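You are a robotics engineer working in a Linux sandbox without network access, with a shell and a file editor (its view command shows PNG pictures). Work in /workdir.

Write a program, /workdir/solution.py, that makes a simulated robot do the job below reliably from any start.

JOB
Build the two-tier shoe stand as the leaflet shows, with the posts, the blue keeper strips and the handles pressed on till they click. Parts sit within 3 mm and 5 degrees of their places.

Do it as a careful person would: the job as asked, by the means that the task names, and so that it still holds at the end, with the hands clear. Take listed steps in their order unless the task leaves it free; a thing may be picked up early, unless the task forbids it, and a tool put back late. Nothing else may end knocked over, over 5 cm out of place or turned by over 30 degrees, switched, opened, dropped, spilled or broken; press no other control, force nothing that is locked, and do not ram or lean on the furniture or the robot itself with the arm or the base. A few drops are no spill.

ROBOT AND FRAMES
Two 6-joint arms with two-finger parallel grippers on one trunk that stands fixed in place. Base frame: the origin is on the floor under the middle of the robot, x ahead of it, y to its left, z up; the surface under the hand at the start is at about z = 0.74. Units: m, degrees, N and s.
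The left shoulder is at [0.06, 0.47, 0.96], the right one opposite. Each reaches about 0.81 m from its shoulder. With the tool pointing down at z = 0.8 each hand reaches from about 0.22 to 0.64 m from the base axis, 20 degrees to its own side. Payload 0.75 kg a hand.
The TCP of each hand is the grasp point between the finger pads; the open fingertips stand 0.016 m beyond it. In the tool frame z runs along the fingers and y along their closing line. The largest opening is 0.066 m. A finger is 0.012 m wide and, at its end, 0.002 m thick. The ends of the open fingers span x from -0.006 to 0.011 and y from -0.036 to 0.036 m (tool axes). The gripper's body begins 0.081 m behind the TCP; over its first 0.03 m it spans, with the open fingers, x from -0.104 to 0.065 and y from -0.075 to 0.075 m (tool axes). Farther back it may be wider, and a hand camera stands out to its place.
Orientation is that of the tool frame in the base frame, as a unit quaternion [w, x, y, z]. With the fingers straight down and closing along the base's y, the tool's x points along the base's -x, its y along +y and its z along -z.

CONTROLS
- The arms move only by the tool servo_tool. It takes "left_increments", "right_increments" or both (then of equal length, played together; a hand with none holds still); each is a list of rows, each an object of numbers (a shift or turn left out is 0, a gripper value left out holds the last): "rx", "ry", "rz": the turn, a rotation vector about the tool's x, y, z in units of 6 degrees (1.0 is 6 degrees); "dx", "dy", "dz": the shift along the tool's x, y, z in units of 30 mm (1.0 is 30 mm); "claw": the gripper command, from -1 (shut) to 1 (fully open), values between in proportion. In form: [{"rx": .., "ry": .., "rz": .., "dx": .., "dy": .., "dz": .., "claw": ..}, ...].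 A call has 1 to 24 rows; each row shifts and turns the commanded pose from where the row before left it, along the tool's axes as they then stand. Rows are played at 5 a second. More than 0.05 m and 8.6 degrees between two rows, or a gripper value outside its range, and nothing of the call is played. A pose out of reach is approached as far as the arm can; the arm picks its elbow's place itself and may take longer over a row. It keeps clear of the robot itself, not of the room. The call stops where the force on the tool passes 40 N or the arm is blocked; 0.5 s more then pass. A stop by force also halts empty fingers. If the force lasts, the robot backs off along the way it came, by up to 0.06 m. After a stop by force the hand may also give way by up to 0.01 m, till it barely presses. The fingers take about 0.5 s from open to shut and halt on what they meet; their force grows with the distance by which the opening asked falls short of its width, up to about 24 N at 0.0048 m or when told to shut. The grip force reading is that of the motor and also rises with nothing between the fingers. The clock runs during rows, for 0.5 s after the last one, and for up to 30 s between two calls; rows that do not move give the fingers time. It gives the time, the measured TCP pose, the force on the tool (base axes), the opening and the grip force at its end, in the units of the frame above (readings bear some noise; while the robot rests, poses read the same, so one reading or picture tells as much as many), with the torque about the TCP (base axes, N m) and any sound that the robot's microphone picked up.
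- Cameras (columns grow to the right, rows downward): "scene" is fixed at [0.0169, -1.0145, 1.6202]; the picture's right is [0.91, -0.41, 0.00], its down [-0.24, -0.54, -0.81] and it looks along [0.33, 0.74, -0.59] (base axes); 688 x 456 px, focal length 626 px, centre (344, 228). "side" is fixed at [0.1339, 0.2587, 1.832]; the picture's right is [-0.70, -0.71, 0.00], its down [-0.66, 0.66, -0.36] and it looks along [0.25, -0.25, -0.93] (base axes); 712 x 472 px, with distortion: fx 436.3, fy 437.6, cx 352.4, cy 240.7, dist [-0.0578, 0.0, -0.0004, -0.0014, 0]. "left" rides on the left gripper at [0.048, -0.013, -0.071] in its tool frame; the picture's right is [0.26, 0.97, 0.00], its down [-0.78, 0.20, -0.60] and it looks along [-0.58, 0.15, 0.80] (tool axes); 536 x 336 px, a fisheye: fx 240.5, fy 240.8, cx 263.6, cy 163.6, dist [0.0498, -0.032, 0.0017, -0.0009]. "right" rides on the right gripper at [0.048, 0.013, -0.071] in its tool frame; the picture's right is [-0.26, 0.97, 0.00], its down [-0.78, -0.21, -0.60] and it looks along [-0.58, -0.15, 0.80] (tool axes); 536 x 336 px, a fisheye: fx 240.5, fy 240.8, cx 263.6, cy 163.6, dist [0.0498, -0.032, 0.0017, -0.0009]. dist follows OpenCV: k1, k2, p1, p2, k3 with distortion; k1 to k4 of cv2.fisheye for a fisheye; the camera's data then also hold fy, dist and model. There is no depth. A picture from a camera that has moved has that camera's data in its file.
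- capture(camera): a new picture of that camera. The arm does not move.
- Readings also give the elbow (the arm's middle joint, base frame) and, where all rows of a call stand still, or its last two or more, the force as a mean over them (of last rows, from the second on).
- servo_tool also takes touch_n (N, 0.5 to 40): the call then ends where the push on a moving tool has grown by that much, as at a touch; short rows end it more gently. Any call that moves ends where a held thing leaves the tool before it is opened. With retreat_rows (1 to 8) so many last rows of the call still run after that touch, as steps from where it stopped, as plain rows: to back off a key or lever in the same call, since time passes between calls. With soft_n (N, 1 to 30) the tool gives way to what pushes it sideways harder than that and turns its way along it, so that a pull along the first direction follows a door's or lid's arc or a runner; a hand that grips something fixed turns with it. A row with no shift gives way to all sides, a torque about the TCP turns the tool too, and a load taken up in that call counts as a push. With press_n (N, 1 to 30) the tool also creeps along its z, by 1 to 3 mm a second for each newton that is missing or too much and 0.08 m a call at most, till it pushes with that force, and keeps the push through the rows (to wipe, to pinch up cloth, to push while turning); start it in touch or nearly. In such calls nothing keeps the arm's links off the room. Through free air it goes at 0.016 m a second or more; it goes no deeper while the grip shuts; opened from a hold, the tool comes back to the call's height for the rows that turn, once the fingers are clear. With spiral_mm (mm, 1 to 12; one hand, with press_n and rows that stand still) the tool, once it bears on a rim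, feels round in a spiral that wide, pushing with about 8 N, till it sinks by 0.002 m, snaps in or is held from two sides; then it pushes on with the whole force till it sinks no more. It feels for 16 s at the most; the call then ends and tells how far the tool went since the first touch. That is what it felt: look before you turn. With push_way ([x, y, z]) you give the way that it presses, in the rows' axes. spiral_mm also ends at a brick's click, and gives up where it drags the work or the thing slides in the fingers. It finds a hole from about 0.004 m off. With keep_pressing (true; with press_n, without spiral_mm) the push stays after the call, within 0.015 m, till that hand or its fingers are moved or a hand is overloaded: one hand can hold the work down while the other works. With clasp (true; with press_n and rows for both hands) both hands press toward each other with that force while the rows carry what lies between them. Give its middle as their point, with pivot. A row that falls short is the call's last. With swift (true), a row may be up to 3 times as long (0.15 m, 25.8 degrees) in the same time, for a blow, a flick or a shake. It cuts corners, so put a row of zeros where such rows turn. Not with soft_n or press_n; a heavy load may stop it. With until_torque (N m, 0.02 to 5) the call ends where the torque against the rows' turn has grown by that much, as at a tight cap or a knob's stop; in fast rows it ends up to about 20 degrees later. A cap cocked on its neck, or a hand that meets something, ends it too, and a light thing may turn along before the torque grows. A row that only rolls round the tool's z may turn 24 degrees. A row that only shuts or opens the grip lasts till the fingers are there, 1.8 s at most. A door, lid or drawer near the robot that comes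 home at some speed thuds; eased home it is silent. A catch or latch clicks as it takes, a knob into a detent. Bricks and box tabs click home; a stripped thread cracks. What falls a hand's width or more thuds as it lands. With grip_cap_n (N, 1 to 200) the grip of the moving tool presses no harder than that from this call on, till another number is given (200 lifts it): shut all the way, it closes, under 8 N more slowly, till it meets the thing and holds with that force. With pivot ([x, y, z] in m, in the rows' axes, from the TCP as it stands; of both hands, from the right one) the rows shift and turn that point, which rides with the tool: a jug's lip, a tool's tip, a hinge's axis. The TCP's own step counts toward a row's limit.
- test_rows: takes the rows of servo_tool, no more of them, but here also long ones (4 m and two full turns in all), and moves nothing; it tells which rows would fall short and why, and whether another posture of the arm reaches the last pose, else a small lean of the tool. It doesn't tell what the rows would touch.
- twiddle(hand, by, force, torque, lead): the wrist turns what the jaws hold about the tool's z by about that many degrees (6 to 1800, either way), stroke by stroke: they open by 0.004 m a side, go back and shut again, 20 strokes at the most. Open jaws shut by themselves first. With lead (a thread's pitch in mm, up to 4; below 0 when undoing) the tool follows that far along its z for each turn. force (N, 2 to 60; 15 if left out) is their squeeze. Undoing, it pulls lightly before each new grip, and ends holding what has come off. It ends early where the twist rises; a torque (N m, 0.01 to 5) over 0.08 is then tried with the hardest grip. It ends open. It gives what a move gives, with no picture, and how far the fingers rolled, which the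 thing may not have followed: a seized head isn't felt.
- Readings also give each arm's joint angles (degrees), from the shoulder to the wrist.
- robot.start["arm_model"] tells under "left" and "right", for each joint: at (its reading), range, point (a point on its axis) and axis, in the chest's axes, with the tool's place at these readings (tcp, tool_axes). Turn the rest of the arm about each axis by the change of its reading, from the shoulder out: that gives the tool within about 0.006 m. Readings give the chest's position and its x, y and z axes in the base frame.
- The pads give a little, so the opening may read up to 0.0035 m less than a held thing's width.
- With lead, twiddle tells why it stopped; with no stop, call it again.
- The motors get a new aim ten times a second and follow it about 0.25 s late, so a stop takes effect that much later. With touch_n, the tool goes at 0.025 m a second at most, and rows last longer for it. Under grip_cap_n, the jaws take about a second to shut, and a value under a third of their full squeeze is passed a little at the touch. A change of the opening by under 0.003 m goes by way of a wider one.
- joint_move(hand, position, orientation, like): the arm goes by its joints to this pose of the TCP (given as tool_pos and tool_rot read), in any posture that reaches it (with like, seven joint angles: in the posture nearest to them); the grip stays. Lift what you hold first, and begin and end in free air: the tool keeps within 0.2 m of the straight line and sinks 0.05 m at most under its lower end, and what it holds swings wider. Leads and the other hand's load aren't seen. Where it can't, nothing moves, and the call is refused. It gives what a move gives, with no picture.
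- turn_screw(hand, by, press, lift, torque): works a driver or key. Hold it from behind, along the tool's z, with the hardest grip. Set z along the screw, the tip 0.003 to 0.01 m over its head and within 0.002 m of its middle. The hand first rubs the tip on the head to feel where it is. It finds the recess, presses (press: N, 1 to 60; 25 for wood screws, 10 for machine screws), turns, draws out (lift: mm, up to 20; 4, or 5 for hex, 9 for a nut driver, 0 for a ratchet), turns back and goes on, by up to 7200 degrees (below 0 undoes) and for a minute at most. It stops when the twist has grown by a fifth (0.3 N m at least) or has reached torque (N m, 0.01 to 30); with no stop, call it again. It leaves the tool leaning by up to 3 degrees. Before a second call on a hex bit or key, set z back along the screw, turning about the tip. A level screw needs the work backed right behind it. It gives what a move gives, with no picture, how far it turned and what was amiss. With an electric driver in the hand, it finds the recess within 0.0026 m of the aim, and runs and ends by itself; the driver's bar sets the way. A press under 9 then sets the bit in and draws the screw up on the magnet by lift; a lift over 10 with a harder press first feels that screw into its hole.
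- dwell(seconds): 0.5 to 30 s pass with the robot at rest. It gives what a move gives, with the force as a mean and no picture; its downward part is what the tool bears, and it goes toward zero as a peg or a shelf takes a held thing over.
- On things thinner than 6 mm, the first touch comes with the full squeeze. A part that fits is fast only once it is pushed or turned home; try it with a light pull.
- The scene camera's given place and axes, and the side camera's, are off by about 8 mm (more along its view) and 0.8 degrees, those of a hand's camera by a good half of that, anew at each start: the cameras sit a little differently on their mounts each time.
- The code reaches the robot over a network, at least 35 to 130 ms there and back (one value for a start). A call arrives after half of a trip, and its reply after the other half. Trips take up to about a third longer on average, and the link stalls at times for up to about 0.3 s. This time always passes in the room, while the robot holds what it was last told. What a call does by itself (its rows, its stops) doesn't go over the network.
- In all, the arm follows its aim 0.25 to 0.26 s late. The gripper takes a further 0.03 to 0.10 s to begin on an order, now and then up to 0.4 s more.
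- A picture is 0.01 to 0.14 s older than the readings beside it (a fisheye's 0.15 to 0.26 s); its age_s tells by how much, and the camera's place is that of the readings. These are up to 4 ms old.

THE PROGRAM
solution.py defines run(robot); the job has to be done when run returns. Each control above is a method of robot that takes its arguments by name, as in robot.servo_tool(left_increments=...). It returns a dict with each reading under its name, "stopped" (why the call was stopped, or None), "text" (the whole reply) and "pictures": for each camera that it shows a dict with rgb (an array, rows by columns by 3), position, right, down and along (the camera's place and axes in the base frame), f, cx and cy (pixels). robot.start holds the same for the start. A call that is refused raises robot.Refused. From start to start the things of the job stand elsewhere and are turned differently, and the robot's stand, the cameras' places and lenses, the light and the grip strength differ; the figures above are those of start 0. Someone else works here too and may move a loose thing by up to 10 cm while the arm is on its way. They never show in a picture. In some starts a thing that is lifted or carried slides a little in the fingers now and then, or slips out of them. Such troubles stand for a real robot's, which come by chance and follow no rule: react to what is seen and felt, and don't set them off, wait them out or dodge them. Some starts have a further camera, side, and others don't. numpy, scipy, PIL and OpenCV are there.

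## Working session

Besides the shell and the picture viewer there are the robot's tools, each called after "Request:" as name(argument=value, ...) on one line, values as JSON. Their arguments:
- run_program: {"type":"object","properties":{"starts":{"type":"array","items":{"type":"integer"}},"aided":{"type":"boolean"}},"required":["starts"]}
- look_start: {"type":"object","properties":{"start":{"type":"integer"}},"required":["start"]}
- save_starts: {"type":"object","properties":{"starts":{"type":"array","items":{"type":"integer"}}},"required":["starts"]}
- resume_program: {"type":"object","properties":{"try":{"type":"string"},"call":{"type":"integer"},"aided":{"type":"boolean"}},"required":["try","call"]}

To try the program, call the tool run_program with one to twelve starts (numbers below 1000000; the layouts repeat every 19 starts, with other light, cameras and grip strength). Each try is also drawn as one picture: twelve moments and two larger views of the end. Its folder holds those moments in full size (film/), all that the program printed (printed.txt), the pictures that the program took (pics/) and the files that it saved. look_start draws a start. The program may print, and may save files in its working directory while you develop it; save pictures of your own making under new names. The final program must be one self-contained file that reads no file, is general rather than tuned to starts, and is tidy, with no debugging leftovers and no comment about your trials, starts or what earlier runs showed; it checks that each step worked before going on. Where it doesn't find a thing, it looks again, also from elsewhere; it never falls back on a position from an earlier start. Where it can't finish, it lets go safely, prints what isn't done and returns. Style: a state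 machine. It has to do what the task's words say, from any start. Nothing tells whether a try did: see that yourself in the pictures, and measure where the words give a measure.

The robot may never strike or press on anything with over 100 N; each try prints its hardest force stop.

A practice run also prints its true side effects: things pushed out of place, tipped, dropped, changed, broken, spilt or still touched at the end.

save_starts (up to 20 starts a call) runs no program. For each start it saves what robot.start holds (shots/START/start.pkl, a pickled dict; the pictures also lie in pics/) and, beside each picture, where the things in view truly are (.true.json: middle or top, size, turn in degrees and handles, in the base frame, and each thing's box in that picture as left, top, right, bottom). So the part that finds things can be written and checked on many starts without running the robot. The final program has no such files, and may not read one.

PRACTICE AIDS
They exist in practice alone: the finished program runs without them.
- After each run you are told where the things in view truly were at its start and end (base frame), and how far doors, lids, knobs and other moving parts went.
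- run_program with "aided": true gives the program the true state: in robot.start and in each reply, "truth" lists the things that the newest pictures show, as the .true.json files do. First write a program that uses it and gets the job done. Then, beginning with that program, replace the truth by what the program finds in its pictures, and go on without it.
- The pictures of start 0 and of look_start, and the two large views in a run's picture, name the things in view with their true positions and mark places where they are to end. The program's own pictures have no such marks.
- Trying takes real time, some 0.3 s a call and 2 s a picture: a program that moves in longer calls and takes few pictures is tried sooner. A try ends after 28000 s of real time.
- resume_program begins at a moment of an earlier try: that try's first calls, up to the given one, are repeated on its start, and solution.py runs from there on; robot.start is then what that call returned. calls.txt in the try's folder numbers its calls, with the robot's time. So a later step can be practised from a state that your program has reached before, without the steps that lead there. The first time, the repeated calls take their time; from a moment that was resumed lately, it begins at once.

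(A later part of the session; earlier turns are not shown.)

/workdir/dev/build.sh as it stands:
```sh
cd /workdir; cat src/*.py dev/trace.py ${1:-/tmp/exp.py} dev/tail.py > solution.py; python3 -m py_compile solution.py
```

```bash
cd /workdir; cat src/h_kit.py src/i_plan.py; cat dev/trace.py dev/tail.py
```

```text
# ------------------------------------------------- grasps and the leaflet

NEVER = np.inf


def fan(site, closing, approach, depth, width, leans, cost=0.0):
    """Grasps of one site that lean about the closing line, with the camera on either side."""
    grasps = []
    for lean, sign in itertools.product(leans, (1, -1)):
        along = turn(closing * lean * DEG) @ approach
        axes = np.array([np.cross(sign * closing, along), sign * closing, along]).T
        grasps.append((pose(site - axes @ (PAD_X, 0, depth * MM), axes), width * MM, cost + (lean / 60) ** 2))
    return grasps


class Handling:
    """How a kind of part is gripped, which turns leave it the same, and how it goes into its place."""

    def __init__(self, fans, twins, pegs, travel, snaps=False):
        grasps, self.twins = [], np.array(twins)
        for grasp in itertools.chain(*fans):
            if all(abs(self.twins @ grasp[0] - other[0]).max((1, 2)).min() > 1e-6 for other in grasps):
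                grasps.append(grasp)
        self.grasps, self.widths, self.fitting_costs = map(np.array, zip(*grasps))
        self.all_grasps = self.twins[:, None] @ self.grasps
        self.opening = self.widths.max() + 14 * MM
        self.pegs, self.travel, self.snaps = mm(*pegs), travel * MM, snaps

    def twin_near(self, T, wanted):
        twins = T @ self.twins
        return twins[np.argmin(norm(difference(twins, wanted)))]


def leans(most):
    return range(-most, most + 1, 15)


HALF_TURNS = [pose(), rolled(180, Z)]
HANDLING = {
    ROD: Handling([fan(mm(x, 0, 0), Y, -Z, 8, 10, leans(45), x / 12) for x in (0, 30, 70)],
                  [half @ rolled(spun) for half in HALF_TURNS for spun in range(0, 360, 15)],
                  [(-HALF_WIDTH, 0, 0), (HALF_WIDTH, 0, 0)], BAR_TOP - POCKET_FLOOR),
    STRIP: Handling([fan(mm(x, 0, 8), Y, -Z, 13, 24, leans(60), x / 10) for x in (0, 18, 36, 58)]
                    + [fan(mm(45, 4, 6.3), Z, -Y, 8, STRIP_TOP, (-30, 0, 30), NEVER)],
                    HALF_TURNS, [(x, 0, 0) for x in PINS], PIN_TOP - BAR_TOP, snaps=True),
    POST: Handling([fan(mm(0, 0, z), Y, unit(X - Z), 5, width, leans(30), cost)
                    for z, width, cost in ((85, 17.4, 0.5), (120, 17.4, 0), (170, 11.8, 2))],
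                   [rolled(spun, Z) for spun in range(0, 360, 20)], [(0, 0, 0)], POST_FOOT, snaps=True),
    BAR: Handling([fan(mm(x, 0, 13), Y, -Z, 8, 24, leans(60), (x / 25) ** 2) for x in (-70, -36, 0, 36, 70)]
                  + [fan(mm(x, y, z), closing, approach, 9, width, (-30, 0, 30), NEVER) for x in (-68, 0, 68)
                     for y, z, closing, approach, width in ((0, 7, Y, Z, 24), (4, 11, Z, -Y, 20), (-4, 11, Z, Y, 20))],
                  [pose()], [(x, 0, 0) for x in ENDS], POST_TOP - POST_SHOULDER),
    HANDLE: Handling([fan(arch(angle * DEG), Y, -Z, 6, 15.4, leans(60), (90 - angle) / 5) for angle in (90, 75, 60, 35)]
                     + [fan(arch(90 * DEG), *apply(rolled(aside), [Y, -Z]), 6, 15.4, leans(45), aside / 20)
                        for aside in (20, 40)]
                     + [fan(arch(angle * DEG), unit(arch(angle * DEG) * (1, 1, 1.2)), turn(X * aside * DEG) @ -Z,
                            10, 15.4, (-30, 0, 30), NEVER) for angle in (90, 45) for aside in (90, -90)],
                     HALF_TURNS, [(x, 0, 0) for x in ENDS], POST_TOP - POST_SHOULDER - RING_TOP, snaps=True),
}


class Slot:
    """A part's place on the frame, the slots that bear its pegs, and the part once it sits there."""

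    def __init__(self, name, shape, x=0, y=0, z=0, yaw=0, bases=()):
        self.name, self.shape, self.bases = name, shape, bases
        self.place = pose(mm(x, y, z), turn(Z * yaw * DEG))
        self.part = None

    def seat(self, frame):
        """Where the part is to sit, going by where its bases really are."""
        pegs = HANDLING[self.shape].pegs
        drawn = apply(frame.T @ self.place, pegs)
        real = np.array([apply(base.part.T @ inverse(base.place) @ self.place, peg) for base, peg in zip(self.bases, pegs)])
        swing = np.cross(unit(drawn[-1] - drawn[0]), unit(real[-1] - real[0]))
        return nudged(frame.T @ self.place, np.r_[(real - drawn).mean(0), swing])


def leaflet_slots():
    """The frame's own slot and all the others, in the leaflet's order."""
    sides = {"right": -HALF_WIDTH, "left": HALF_WIDTH}
    ends = {"far": HALF_DEPTH, "near": -HALF_DEPTH}

    def tier(name, z, bars):
        rods = [Slot(f"{name} rod {k + 1}", ROD, x, 0, z + POCKET_FLOOR + ROD_RADIUS, 90, bars)
                for k, x in enumerate(POCKETS[::-1])]
        return rods + [Slot(f"{name} {side} keeper strip", STRIP, 0, y, z + BAR_TOP, 0, (bar, bar))
                       for (side, y), bar in zip(sides.items(), bars)]

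    base = Slot("base frame", FRAME)
    posts = {(end, side): Slot(f"{end} {side} post", POST, x, y, UPPER_TIER - POST_SHOULDER, 0, (base,))
             for end, x in ends.items() for side, y in reversed(sides.items())}
    pairs = {side: (posts["near", side], posts["far", side]) for side in sides}
    bars = [Slot("right side bar", BAR, 0, -HALF_WIDTH, UPPER_TIER, 180, pairs["right"][::-1]),
            Slot("left side bar", BAR, 0, HALF_WIDTH, UPPER_TIER, 0, pairs["left"])]
    handles = [Slot(f"{side} handle", HANDLE, 0, y, UPPER_TIER + RING_TOP, 0, pairs[side])
               for side, y in reversed(sides.items())]
    return [base, *tier("lower", LOWER_TIER, (base, base)), *posts.values(), *bars[::-1],
            *tier("upper", UPPER_TIER, bars), *handles]


# ------------------------------------------------------------------ planning

STAND_OFF = 55 * MM  # from this far back an empty hand comes to a grasp
LIFT = 45 * MM
HOVER = 25 * MM
MARGIN = 20 * MM
HANDOVER_COST = 6


def backed(T, distance=STAND_OFF):
    return T @ pose(-distance * Z)


def gaps(first, second):
    """The least gap between two sets of spheres, each given as centres and radii."""
    (a, a_radii), (b, b_radii) = first, second
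    squares = (a * a).sum(-1)[..., None] + (b * b).sum(-1)[..., None, :] - 2 * a @ np.swapaxes(b, -1, -2)
    return (np.sqrt(abs(squares)) - a_radii[:, None] - b_radii).min((-1, -2))


class Site:
    """What stays put: the patch of table with the kit on it, and the leaflet behind the frame's first place."""

    def __init__(self, frame, parts):
        outline = cv2.convexHull(np.int32(cells(filling(parts))))
        self.T, self.patch = frame.T, cv2.fillConvexPoly(np.zeros(IN_REACH.shape, np.uint8), outline, 1)
        self.mishaps = []

    def misgivings(self, poses):
        """A cost for tool poses like those at which something went wrong."""
        return sum(4 * ramp((abs(poses - T) * (0.1, 0.1, 0.1, 1)).max((-1, -2)), 0.06, 0.02) for T in self.mishaps)

    def resting_places(self, shape, parts):
        """Poses in which a shape can lie on the table among the parts, and the gaps that it leaves."""
        bare = self.patch.copy()
        bare.flat[cell_numbers(filling(parts))] = 0
        spare = cv2.distanceTransform(bare, cv2.DIST_L2, 5) * CELL
        lying = RESTS[shape][shape in (POST, ROD)][0]
        spots = np.array([pose(spot) for spot in TABLE_GRID[::4, ::4][bare[::4, ::4] > 0]])
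        places = np.concatenate([spots @ rolled(yaw, Z) @ lying for yaw in range(0, 360, 10)])
        gap = sample(spare, cells(apply_each(places, shape.hull))).min(1)
        return places[gap > 10 * MM], gap[gap > 10 * MM]


class Room:
    """The table, the leaflet, the robot's own platform and some parts, as things to keep clear of."""

    def __init__(self, parts, site):
        self.parts, self.site, self.tree = parts, site, cKDTree(filling(parts))

    def distance(self, points):
        x, y, z = np.moveaxis(apply(inverse(self.site.T), points), -1, 0)
        leaflet = np.max([0.135 + 0.3 * z - x, 0.15 * (abs(y) - 0.2), z - 0.32], axis=0)
        parts = self.tree.query(points, eps=0.02, distance_upper_bound=0.09)[0]
        platform = np.maximum(points[..., 0] - 0.19, points[..., 2] - 0.84)
        return np.min([parts, leaflet, platform, points[..., 2] - TABLE], axis=0)

    def clearances(self, spheres):
        """The gap to each sphere, of whose radius a fifth is only there to spare."""
        return self.distance(spheres[0]) - 0.8 * spheres[1]

    def clearance(self, spheres):
        return self.clearances(spheres).min(-1)


def strain(q):
    """A cost that grows as a posture nears the joints' limits."""
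    spare = np.minimum(q - JOINT_LOW, JOINT_HIGH - q)
    return np.where(within_range(q), np.sum(ramp(spare, 20 * DEG, 0) ** 2, axis=-1) + 0.3 * q[..., 3] ** 2, NEVER)


def pose_costs(arm, room, poses, opening, costs=0):
    """Adds to the costs what it takes to hold the hand in each of the tool poses."""
    q = arm.model.joints(poses)
    costs = costs + strain(q) / 4
    usable = costs < NEVER
    spheres = arm.spheres(q[usable], opening)
    ease = (room.clearances(spheres) / (4 * MM + 0.4 * spheres[1])).min(-1)
    costs[usable] += np.where(ease > 0, 4 * ramp(ease, 1, 0) ** 2, NEVER)
    return costs


def stand_offs(arm, room, poses, opening, costs=0):
    """For each grasp, the better of the stand-offs behind and above it, and the costs with that way added."""
    behind = pose_costs(arm, room, backed(poses, STAND_OFF / 3), opening, costs)
    behind = pose_costs(arm, room, backed(poses), OPEN, behind)
    above = pose_costs(arm, room, shifted(poses, STAND_OFF / 3 * Z), opening, costs + 1)
    above = pose_costs(arm, room, shifted(poses, STAND_OFF * Z), OPEN, above)
    return np.where((above < behind)[..., None, None], shifted(poses, STAND_OFF * Z), backed(poses)), np.minimum(above, behind)


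def grasp_costs(arm, room, poses, opening, lift):
    """For each tool pose, the cost of coming to it with open fingers and of going straight up from it."""
    costs = pose_costs(arm, room, shifted(poses, lift * Z), opening, pose_costs(arm, room, poses, opening))
    return stand_offs(arm, room, poses, opening, costs)[1] + room.site.misgivings(poses)


class Stage:
    """A hand at a tool pose with one of a part's grasps."""

    def __init__(self, arm, T, grasp, part=None):
        self.arm, self.T, self.grasp, self.part = arm, T, grasp, part


class Meeting:
    """The best poses in which two hands can hold a part together, for each pair of its grasps."""

    def __init__(self, arms, room, shape):
        handling = HANDLING[shape]
        self.arms, self.opening = arms, handling.opening
        yaws = (0,) if shape is POST else range(0, 360, 30)
        rolls = (0,) if shape in (POST, ROD) else range(0, 360, 45)
        middle = pose(-shape.hull.mean(0))
        places = [pose((room.site.T[0, 3] - back, 0, z)) @ rolled(yaw, Z) @ rolled(roll) @ middle
                  for back, z in ((0.14, 0.90), (0.18, 0.96), (0.14, 1.04)) for yaw in yaws for roll in rolls]
        self.poses = np.array(places)[:, None, None] @ handling.all_grasps
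        self.costs = []
        for arm in arms:
            postures = arm.model.joints(np.array([self.poses, backed(self.poses)]))
            costs = strain(postures).mean(0) + 3 * (self.poses[..., 2, 3] - 0.9) + room.site.misgivings(self.poses)
            costs[room.distance(apply_each(np.array(places), shape.hull)).min(1) < MARGIN] = NEVER
            usable = costs < NEVER
            costs[usable] += np.where(room.clearance(arm.spheres(postures[:, usable], OPEN)).min(0) > MARGIN, 0, NEVER)
            self.costs.append(np.float32(costs))
        hand = hand_spheres(handling.opening)
        hand = np.float32(np.vstack([hand, hand[hand[:, 3] > 25 * MM] - (0, 0, STAND_OFF, 0)]))
        centres, radii = np.float32(apply_each(handling.all_grasps, hand[:, :3])), hand[:, 3]
        gap = np.array([gaps((own, radii), (centres, radii)) for own in centres[0]])
        self.crowding = np.float32(np.where(gap > 15 * MM, 2 * ramp(gap, 45 * MM, 15 * MM), NEVER))
        between = (inverse(handling.twins)[:, None] @ handling.twins)[:, :, None]
        self.relative = abs(between - handling.twins).max((3, 4)).argmin(2)
        self.table = np.array([self._choices(k).min((0, 1, 2)) for k in range(len(handling.grasps))])

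    def _choices(self, first_grasp):
        """Costs by place, the first hand's twin, the second hand's twin and its grasp."""
        first, second = self.costs
        return first[:, :, first_grasp, None, None] + second[:, None] + self.crowding[first_grasp][self.relative]

    def costs_from(self, giver):
        return self.table if giver is self.arms[0] else self.table.T

    def stages(self, giver, given, taken):
        order = 1 if giver is self.arms[0] else -1
        grasps = (given, taken)[::order]
        choices = self._choices(grasps[0])[..., grasps[1]]
        likely = np.argsort(choices, axis=None)[:60]
        places, *twins = np.unravel_index(likely, choices.shape)
        poses = [self.poses[places, twin, k] for twin, k in zip(twins, grasps)]
        gap = gaps(*(arm.spheres(arm.model.joints(np.array([T, backed(T)][::arm.sign])), self.opening)
                     for arm, T in zip(self.arms, poses)))
        best = np.argmin(choices.flat[likely] + 20 * ramp(gap.min(0), MARGIN, -MARGIN))
        return [Stage(arm, T[best], k) for arm, T, k in zip(self.arms, poses, grasps)][::order]


def cheapest_stages(arm, room, parts, lift, extra_costs=0):
    """For each grasp: its least cost on any of the parts, and the stage that has it."""
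    handling = HANDLING[parts[0].shape]
    poses = np.concatenate([part.T @ handling.all_grasps for part in parts])
    costs = grasp_costs(arm, room, poses, handling.opening, lift) + np.repeat(extra_costs, len(handling.twins))[:, None]
    return [(costs[best, k], [Stage(arm, poses[best, k], k, parts[best // len(handling.twins)])])
            for k, best in enumerate(costs.argmin(0))]


def picking_stages(arm, room, parts, frame):
    """The ways to pick up one of the parts; those go first that the stand would hem in or the other arm can't reach."""
    places = np.array([part.T[:3, 3] for part in parts])
    apart = cKDTree(apply(frame.T, FRAME.hull)).query(places)[0]
    extra = 40 * np.minimum(apart, 0.16) - 8 * arm.sign * places[:, 1]
    return cheapest_stages(arm, room, parts, LIFT, extra - extra.min())


def cheapest(ways):
    return min(ways, key=lambda way: way[0])


def plan_transfer(arms, room, shape, beginnings, seat):
    """The cheapest stages that bring a part to its seat, with up to three handovers; None if there are none."""
    handling, meeting, ways, best = HANDLING[shape], None, beginnings, (NEVER, None)
    seated = [Part(shape, seat)]
    built = Room(room.parts + seated, room.site)
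    endings = {arm: cheapest_stages(arm, built, seated, handling.travel + HOVER) for arm in arms}
    for handovers in range(4):
        for arm in arms:
            for (cost, stages), (last_cost, last), fitting in zip(ways[arm], endings[arm], handling.fitting_costs):
                best = cheapest([best, (cost + last_cost + fitting, stages + last)])
        if best[0] <= min(cost for arm in arms for cost, _ in ways[arm]) + HANDOVER_COST:
            break
        meeting, earlier, ways = meeting or Meeting(arms, room, shape), ways, {}
        for giver, taker in (arms, arms[::-1]):
            costs = np.array([[cost] for cost, _ in earlier[giver]]) + meeting.costs_from(giver) + HANDOVER_COST
            ways[taker] = [(costs[given, taken], earlier[giver][given][1] + [(giver, given, taken)])
                           for taken, given in enumerate(costs.argmin(0))]
    trace("plan cost", round(best[0], 2))
    if best[1] is None:
        return None
    first, *handovers, last = best[1]
    return [first] + [stage for handover in handovers for stage in meeting.stages(*handover)] + [last]


def posture_library(arm):
    """Many easy postures with the hand over the table."""
    low, high = (0.2, -0.15, 0.8, -1.2, -0.3, -np.pi), (0.7, 0.6, 1.25, 1.2, 1.3, np.pi)
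    x, y, z, aside, lean, roll = np.random.default_rng(0).uniform(low, high, (60000, 6)).T
    poses = np.tile(pose(), (len(x), 1, 1))
    poses[:, :3, 3] = np.c_[x, y * arm.sign, z]
    poses[:, :3, :3] = tool_axes(np.arctan2(y * arm.sign - arm.shoulder[1], x - arm.shoulder[0]) + aside, lean, roll)
    postures = backward(arm.shoulder, poses)
    return postures[strain(postures) < 0.9]


def shortest_route(nodes, open_between):
    """A short chain of postures from the first node to the second, or None."""
    length = norm((nodes[:, None] - nodes) * JOINT_LEVERS) + 0.05
    cost, routes = np.full(length.shape, NEVER), {0: []}
    cost[0, 1:] = length[0, 1:]
    for _ in range(2500):
        a, b = np.unravel_index(np.argmin(cost + 1.3 * length[1]), cost.shape)
        if cost[a, b] == NEVER or 1 in routes:
            break
        if open_between(nodes[a], nodes[b]):
            routes[b] = routes[a] + [nodes[b]]
            cost[b] = cost[a, b] + length[b]
            cost[:, list(routes)] = NEVER
        cost[a, b] = NEVER
    trace("route", len(nodes), _, len(routes.get(1, ())))
    return routes.get(1)


def plan_route(arm, goal, clearance):
    """Postures between which the arm can go straight in its joints to the goal; None if there is no way."""
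    ends = np.array([arm.joints(), goal])
    if clearance(ends)[1] < -4 * MM or not within_range(goal, -3 * DEG):
        return None
    tools, lanes = arm.model.tool(ends), [ends]
    for tool, least in zip(tools, np.minimum(clearance(ends) - 2 * MM, 2 * MM)):
        for way in (Z, -tool[:3, 2]):
            lane = arm.model.joints(np.array([shifted(tool, way * far) for far in np.arange(0.02, 0.27, 0.02)]))
            lanes.append(lane[np.cumprod(within_range(lane) & (clearance(lane) > least)) > 0])
    lanes = np.vstack(lanes)
    lane_clearance = clearance(lanes)

    def free(postures):
        """Less than the usual margin will do only on the straight lanes that lead out from the ends."""
        apart = norm((postures[:, None] - lanes) * JOINT_LEVERS)
        return clearance(postures) > np.minimum((lane_clearance - 3 * MM + 0.15 * apart).min(1), MARGIN)

    def open_between(a, b):
        postures = spaced(a * JOINT_LEVERS, b * JOINT_LEVERS, 10 * MM) / JOINT_LEVERS
        return free(postures[len(postures) % 5 // 2::5]).all() and free(postures).all()

    exits = arm.model.joints(np.concatenate([shifted(backed(tools, back), Z * up)
                                             for back in (0, 0.05, 0.1) for up in np.arange(0, 0.29, 0.04)]))
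    blends = np.random.default_rng(0).choice(len(exits), (2, 60))
    detours = np.vstack([exits[blends].mean(0), np.c_[exits[blends[0], :5], exits[blends[1], 5]], arm.library[:120]])
    for nodes in (exits, np.vstack([exits, detours])):
        route = shortest_route(np.vstack([ends, nodes[within_range(nodes) & free(nodes)]]), open_between)
        if route:
            return route
    return None


def in_the_open(eye, points, spheres):
    """Whether the sight line to each point passes clear of the spheres."""
    centres, radii = spheres
    rays = unit(points - eye)
    along = np.clip(rays @ (centres - eye).T, 50 * MM, norm(points - eye)[:, None] - 10 * MM)
    return (norm(eye + along[..., None] * rays[:, None] - centres) > radii).all(1)


def landmarks(stand):
    return [part for part in stand if part.shape in (FRAME, POST, BAR)]


def insight(arm, q, part, stand, hand):
    """What a picture from that posture would tell about a held part's pose on the stand, as an inverse covariance."""
    arm.lens.T = arm.model.camera(q)

    def evidence(seen):
        edges = Edges(arm.lens, seen, [part] + stand)
        slopes = edges.linearised()[1] @ lever(seen.T[:3, 3] - part.T[:3, 3])
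        weight = edges.size * edges.sureness ** 2 * in_the_open(arm.lens.T[:3, 3], apply(seen.T, edges.point), hand)
        return 0.1 * slopes.T * weight @ slopes

    own = evidence(part)
    bearings = sum(map(evidence, landmarks(stand))) + Prior(part, 1.5, 0.3).weight
    return own - own @ np.linalg.solve(own + bearings, own)


def plan_viewpoint(arm, worker, seat, stand, clearance, shunned):
    """The posture from which the arm's camera adds most to what the working hand sees of its load over the seat."""
    part, hand = worker.load, worker.spheres(worker.joints())
    handling, postures = HANDLING[part.shape], np.vstack([[arm.joints()], arm.library])
    cameras = arm.model.camera(postures)
    pegs = apply_each(np.array([part.T, shifted(seat, handling.travel * Z)]), handling.pegs)
    local = apply_each(inverse(cameras)[:, None], pegs)
    promise = sample(arm.clear_sight, arm.lens.project(local, pose())) * ramp(norm(local), 0.34, 0.18)
    promise = promise.min(1).max(1) * ramp(cameras[:, 2, 3] - pegs[1, 0, 2], 0.04, 0.08)
    for eye in shunned:
        promise *= ramp(norm(cameras[:, :3, 3] - eye), 0.03, 0.1)
    likely = np.argsort(-promise * np.r_[1, RANDOM.random(len(arm.library))])[:700]
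    likely = likely[(promise[likely] > 0) & (clearance(postures[likely]) > 1.5 * MARGIN)]
    likely = [k for k in likely if in_the_open(cameras[k, :3, 3], pegs[1], hand).any()][:100]
    known = insight(worker, worker.joints(), part, stand, hand) + Prior(part, 3, 3).weight
    slopes = np.vstack([lever(peg - part.T[:3, 3])[:3] * [[1], [1], [0.3]] for peg in pegs[0]])

    def cost(q):
        doubt = slopes @ np.linalg.solve(known + insight(arm, q, part, stand, hand), slopes.T)
        return np.sqrt(np.trace(doubt)) * (1 + 0.3 * norm((q - postures[0]) * JOINT_LEVERS))
    return min(postures[likely], key=cost, default=None)


def sight_of(arm, cameras, points):
    """How well the arm's camera would see each point from each of these poses, from 0 to 1."""
    local = apply_each(inverse(cameras), points)
    steepness = (cameras[..., 2, 3, None] - points[:, 2]) / norm(local)
    return sample(arm.clear_sight, arm.lens.project(local, pose())) * ramp(norm(local), 0.6, 0.3) * ramp(steepness, 0.3, 0.7)


def plan_lookout(arm, points, interest, eyes, clearance):
    """The worth and the posture of the best view of the points that is not taken from near the earlier eyes."""
    postures = RANDOM.choice(arm.library, 2500)
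    postures = postures[clearance(postures) > 2 * MARGIN]
    cameras = arm.model.camera(postures)
    worth = sight_of(arm, cameras, points) @ interest / (1 + norm((postures - arm.joints()) * JOINT_LEVERS))
    for eye in eyes:
        worth *= ramp(norm(cameras[:, :3, 3] - eye), 0.04, 0.16)
    return worth.max(), postures[worth.argmax()]



# ======== development tracing
_TR = open('trace.txt', 'w'); _OBS = [0]
def _overlay(view, edges):
    im = cv2.resize(np.clip(view.rgb * 210, 0, 255).astype(np.uint8), None, fx=2, fy=2, interpolation=cv2.INTER_CUBIC)
    for e in edges:
        if e.view is not view: continue
        P = (view.project(apply(e.part.T, e.point)) + .5) * 2 - .5
        for p, f, m, pol in zip(P, e.found, e.misses(), e.polarity):
            c = ((0, 255, 0) if pol else (0, 255, 255)) if f and abs(m) < 1 else ((255, 0, 0) if pol else (255, 150, 0))
            cv2.circle(im, (int(round(p[0] * 16)), int(round(p[1] * 16))), 10, c, -1, cv2.LINE_AA, 4)
    return im
def trace(*a):
    px = globals().get('PROXY')
    t = next((l[2]['time_s'] for l in px.log[::-1] if 'time_s' in l[2]), 0) if px else 0
    if a[0] == 'observed':
        fit, views = a[1:]; _OBS[0] += 1
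        cv2.imwrite('o%03d.jpg' % _OBS[0], np.hstack([_overlay(v, fit.edges) for v in views])[..., ::-1], [cv2.IMWRITE_JPEG_QUALITY, 80])
        a = ('obs', _OBS[0], *['%s %s' % (b.shape.name.split()[-1], ','.join('%d:%.2f' % fit.support(b, v) for v in views)) for b in fit.bodies if isinstance(b, Part)])
        a += tuple('| %s %s' % ('view' if isinstance(p.body, View) else p.body.shape.name.split()[-1], ' '.join('%.1f' % x for x in difference(p.body.T, p.rest if p.carrier is None else p.carrier.T @ p.rest) / np.repeat([MM, DEG], 3))) for p in fit.priors)
    if a[0] == 'stages':
        h = HANDLING[JOB.slot.shape]
        a = ('stages', *['%s(%.0f,%.0f l%.0f%s)' % (s.arm.side[0], *apply(h.grasps[s.grasp], (PAD_X, 0, .007))[::2] / MM, np.degrees(np.arccos(-s.T[2, 2])), 'v' if s.T[2, 0] < 0 else '^') for s in a[1]])
    if a[0] == 'STATE' and px and JOB.frame:
        NOTES.append((len(px.log), a[1], _snapshot(JOB)))
    print('%4d %4.0f' % (len(px.log) - 1 if px else 0, t), *a, file=_TR, flush=True)
def _snapshot(j):
    ix = lambda p: j.parts.index(p) if p in j.parts else None
    return dict(parts=[(p.shape.name, p.T.copy()) for p in j.parts], site=j.site and j.site.T, slots=[(s.name, ix(s.part)) for s in j.slots], part=ix(j.part), slot=j.slot and j.slot.name,
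        stages=[(s.arm.side, s.T, s.grasp) for s in j.stages or []],
        arms=[dict(model={k: v.copy() for k, v in vars(a.model).items()}, aim=a.aim.copy(), way=a.way.copy(), opening=a.opening, colour=a.table_colour, load=ix(a.load), grasp=a.grasp) for a in j.arms])
_job_init = Job.__init__
def _init(self, robot):
    global JOB
    JOB = self; _job_init(self, robot)
Job.__init__ = _init


# ======== development harness (not part of the final program)
import pickle as _pk, signal as _sg, time as _tm, traceback as _tb
_real_run = run
NOTES = []
class _Proxy:
    def __init__(s, r):
        s._r = r; s.start = r.start; s.Refused = r.Refused; s.t0 = _tm.time()
        s.log = [('start', {}, s._strip(r.start), 0)]
    def _strip(s, rep):
        rep = dict(rep)
        if rep.get('pictures'): rep['pictures'] = {c: {k: v for k, v in p.items() if k != 'rgb'} for c, p in rep['pictures'].items()}
        return rep
    def __getattr__(s, name):
        f = getattr(s._r, name)
        def call(**kw):
            try: rep = f(**kw)
            except s.Refused as e:
                s.log.append((name, kw, {'refused': str(e)}, _tm.time() - s.t0)); raise
            s.log.append((name, kw, s._strip(rep), _tm.time() - s.t0))
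            return rep
        return call
class _Watchdog(BaseException): pass
def _bark(*a): raise _Watchdog()
def run(robot):
    global PROXY
    PROXY = p = _Proxy(robot)
    _sg.signal(_sg.SIGALRM, _bark); _sg.alarm(globals().get('LIMIT', 900))
    try: _real_run(p)
    except _Watchdog: print('WATCHDOG', _tb.format_exc()[-500:])
    except Exception: print('CRASH', _tb.format_exc()[-900:])
    finally:
        _sg.alarm(0); _pk.dump((p.log, NOTES), open('log.pkl', 'wb')); print('real %.0f s, cpu %.0f s' % (_tm.time() - p.t0, _tm.process_time()))
```

```bash
cd /workdir; cat /tmp/bash_jobs.1000/5090ea15b643/stdout | tail -45
```

```text
0 23 [ 0. 76.]; 1 23 [ 0. 76.]; 2 23 [ 0. 76.]; 3 23 [ 1. 76.]; 4 23 [ 0. 76.]; 5 23 [ 0. 76.]; 6 23 [ 0. 76.]; 7 23 [ 0. 76.]; 8 23 [ 0. 76.]; 9 23 [ 0. 76.]; 10 23 [ 0. 76.]; 11 23 [ 0. 76.]; 12 23 [ 0. 76.]; 13 23 [ 0. 76.]; 14 23 [ 0. 76.]; 15 23 [ 1. 76.]; 16 23 [ 0. 76.]; 17 23 [ 0. 76.]; 18 23 [ 0. 76.]; 0 rows 3014 calls 385 cpu 90
2 rows 2908 calls 383 cpu 92
4 rows 2918 calls 396 cpu 84
6 rows 3149 calls 419 cpu 93
8 rows 2989 calls 401 cpu 96
10 rows 3103 calls 406 cpu 65
12 rows 2833 calls 377 cpu 70
14 rows 3085 calls 400 cpu 94
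16 rows 2863 calls 380 cpu 100
18 rows 2781 calls 371 cpu 80
1 rows 2919 calls 385 cpu 84
3 rows 3047 calls 394 cpu 86
5 rows 2964 calls 385 cpu 83
7 rows 3043 calls 400 cpu 81
9 rows 3277 calls 412 cpu 97
11 rows 3082 calls 390 cpu 72
13 rows 3157 calls 412 cpu 80
15 rows 3091 calls 399 cpu 75
17 rows 2911 calls 383 cpu 110

0: 0 0 0 0 0 0 0 0 1 0 10H 2 0 0 0 0 0 0 8H 1
2: 0 0 0 0 0 0 0 0 1 0 12H 6 0 0 0 0 0 1 8H 1
4: 0 0 0 0 1 0 A 0 0 1 0 8H 7 0 0 0 0 2 0 8H 3
6: 0 0 0 0 14H 0 A 0 5 1 0 8H 9 0 0 0 0 10H 0 7H 6
8: 0 0 0 0 0 0 8H 0 0 0 10H 3 0 0 0 0 0 0 8H 0
10: 2 0 0 0 10H 0 A 0 1 3 0 9H 10 0 0 0 0 7 0 8H 3
12: 1 0 0 0 0 0 0 0 2 0 8H 3 0 0 0 0 0 0 8H 0
14: 1 0 0 0 0 0 8H 0 0 0 11H 5 0 0 0 0 0 0 8H 0
16: 3 1 0 0 0 0 4 0 1 0 11H 8 1 0 0 0 0 0 9H 1
18: 0 0 0 0 0 0 1 0 3 0 10H 2 0 0 0 0 1 0 8H 1
1: 0 0 0 0 0 0 1 0 4 0 8H 5 0 0 0 0 1 0 8H 1
3: 1 0 0 0 0 0 9H 0 1 0 8H 3 0 0 0 0 0 0 8H 0
5: 0 0 0 0 0 0 2 0 1 0 10H 5 0 0 0 0 0 0 8H 1
7: 0 0 0 0 1 0 0 0 2 0 15H A 3 0 0 0 0 1 0 8H 2
9: 0 0 0 0 7 0 A 0 5 0 0 8H 10H 0 0 0 0 5 0 8H 5
11: 1 1 0 0 0 0 1 0 1 0 9H 0 1 0 0 0 0 0 7H 0
13: 7H 3 1 1 0 0 9H 0 0 0 12H 4 1 1 0 0 0 1 8H 0
15: 4 1 1 1 0 0 9H 0 0 0 9H 0 1 0 0 0 0 0 9H 0
17: 0 0 0 0 0 0 1 0 1 0 8H 12 0 0 0 0 1 0 7H 1
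```

```bash
cd /workdir; cat /tmp/exp.py; sh dev/build.sh && cp -r src src_012
```

```text
LIMIT=5400
```

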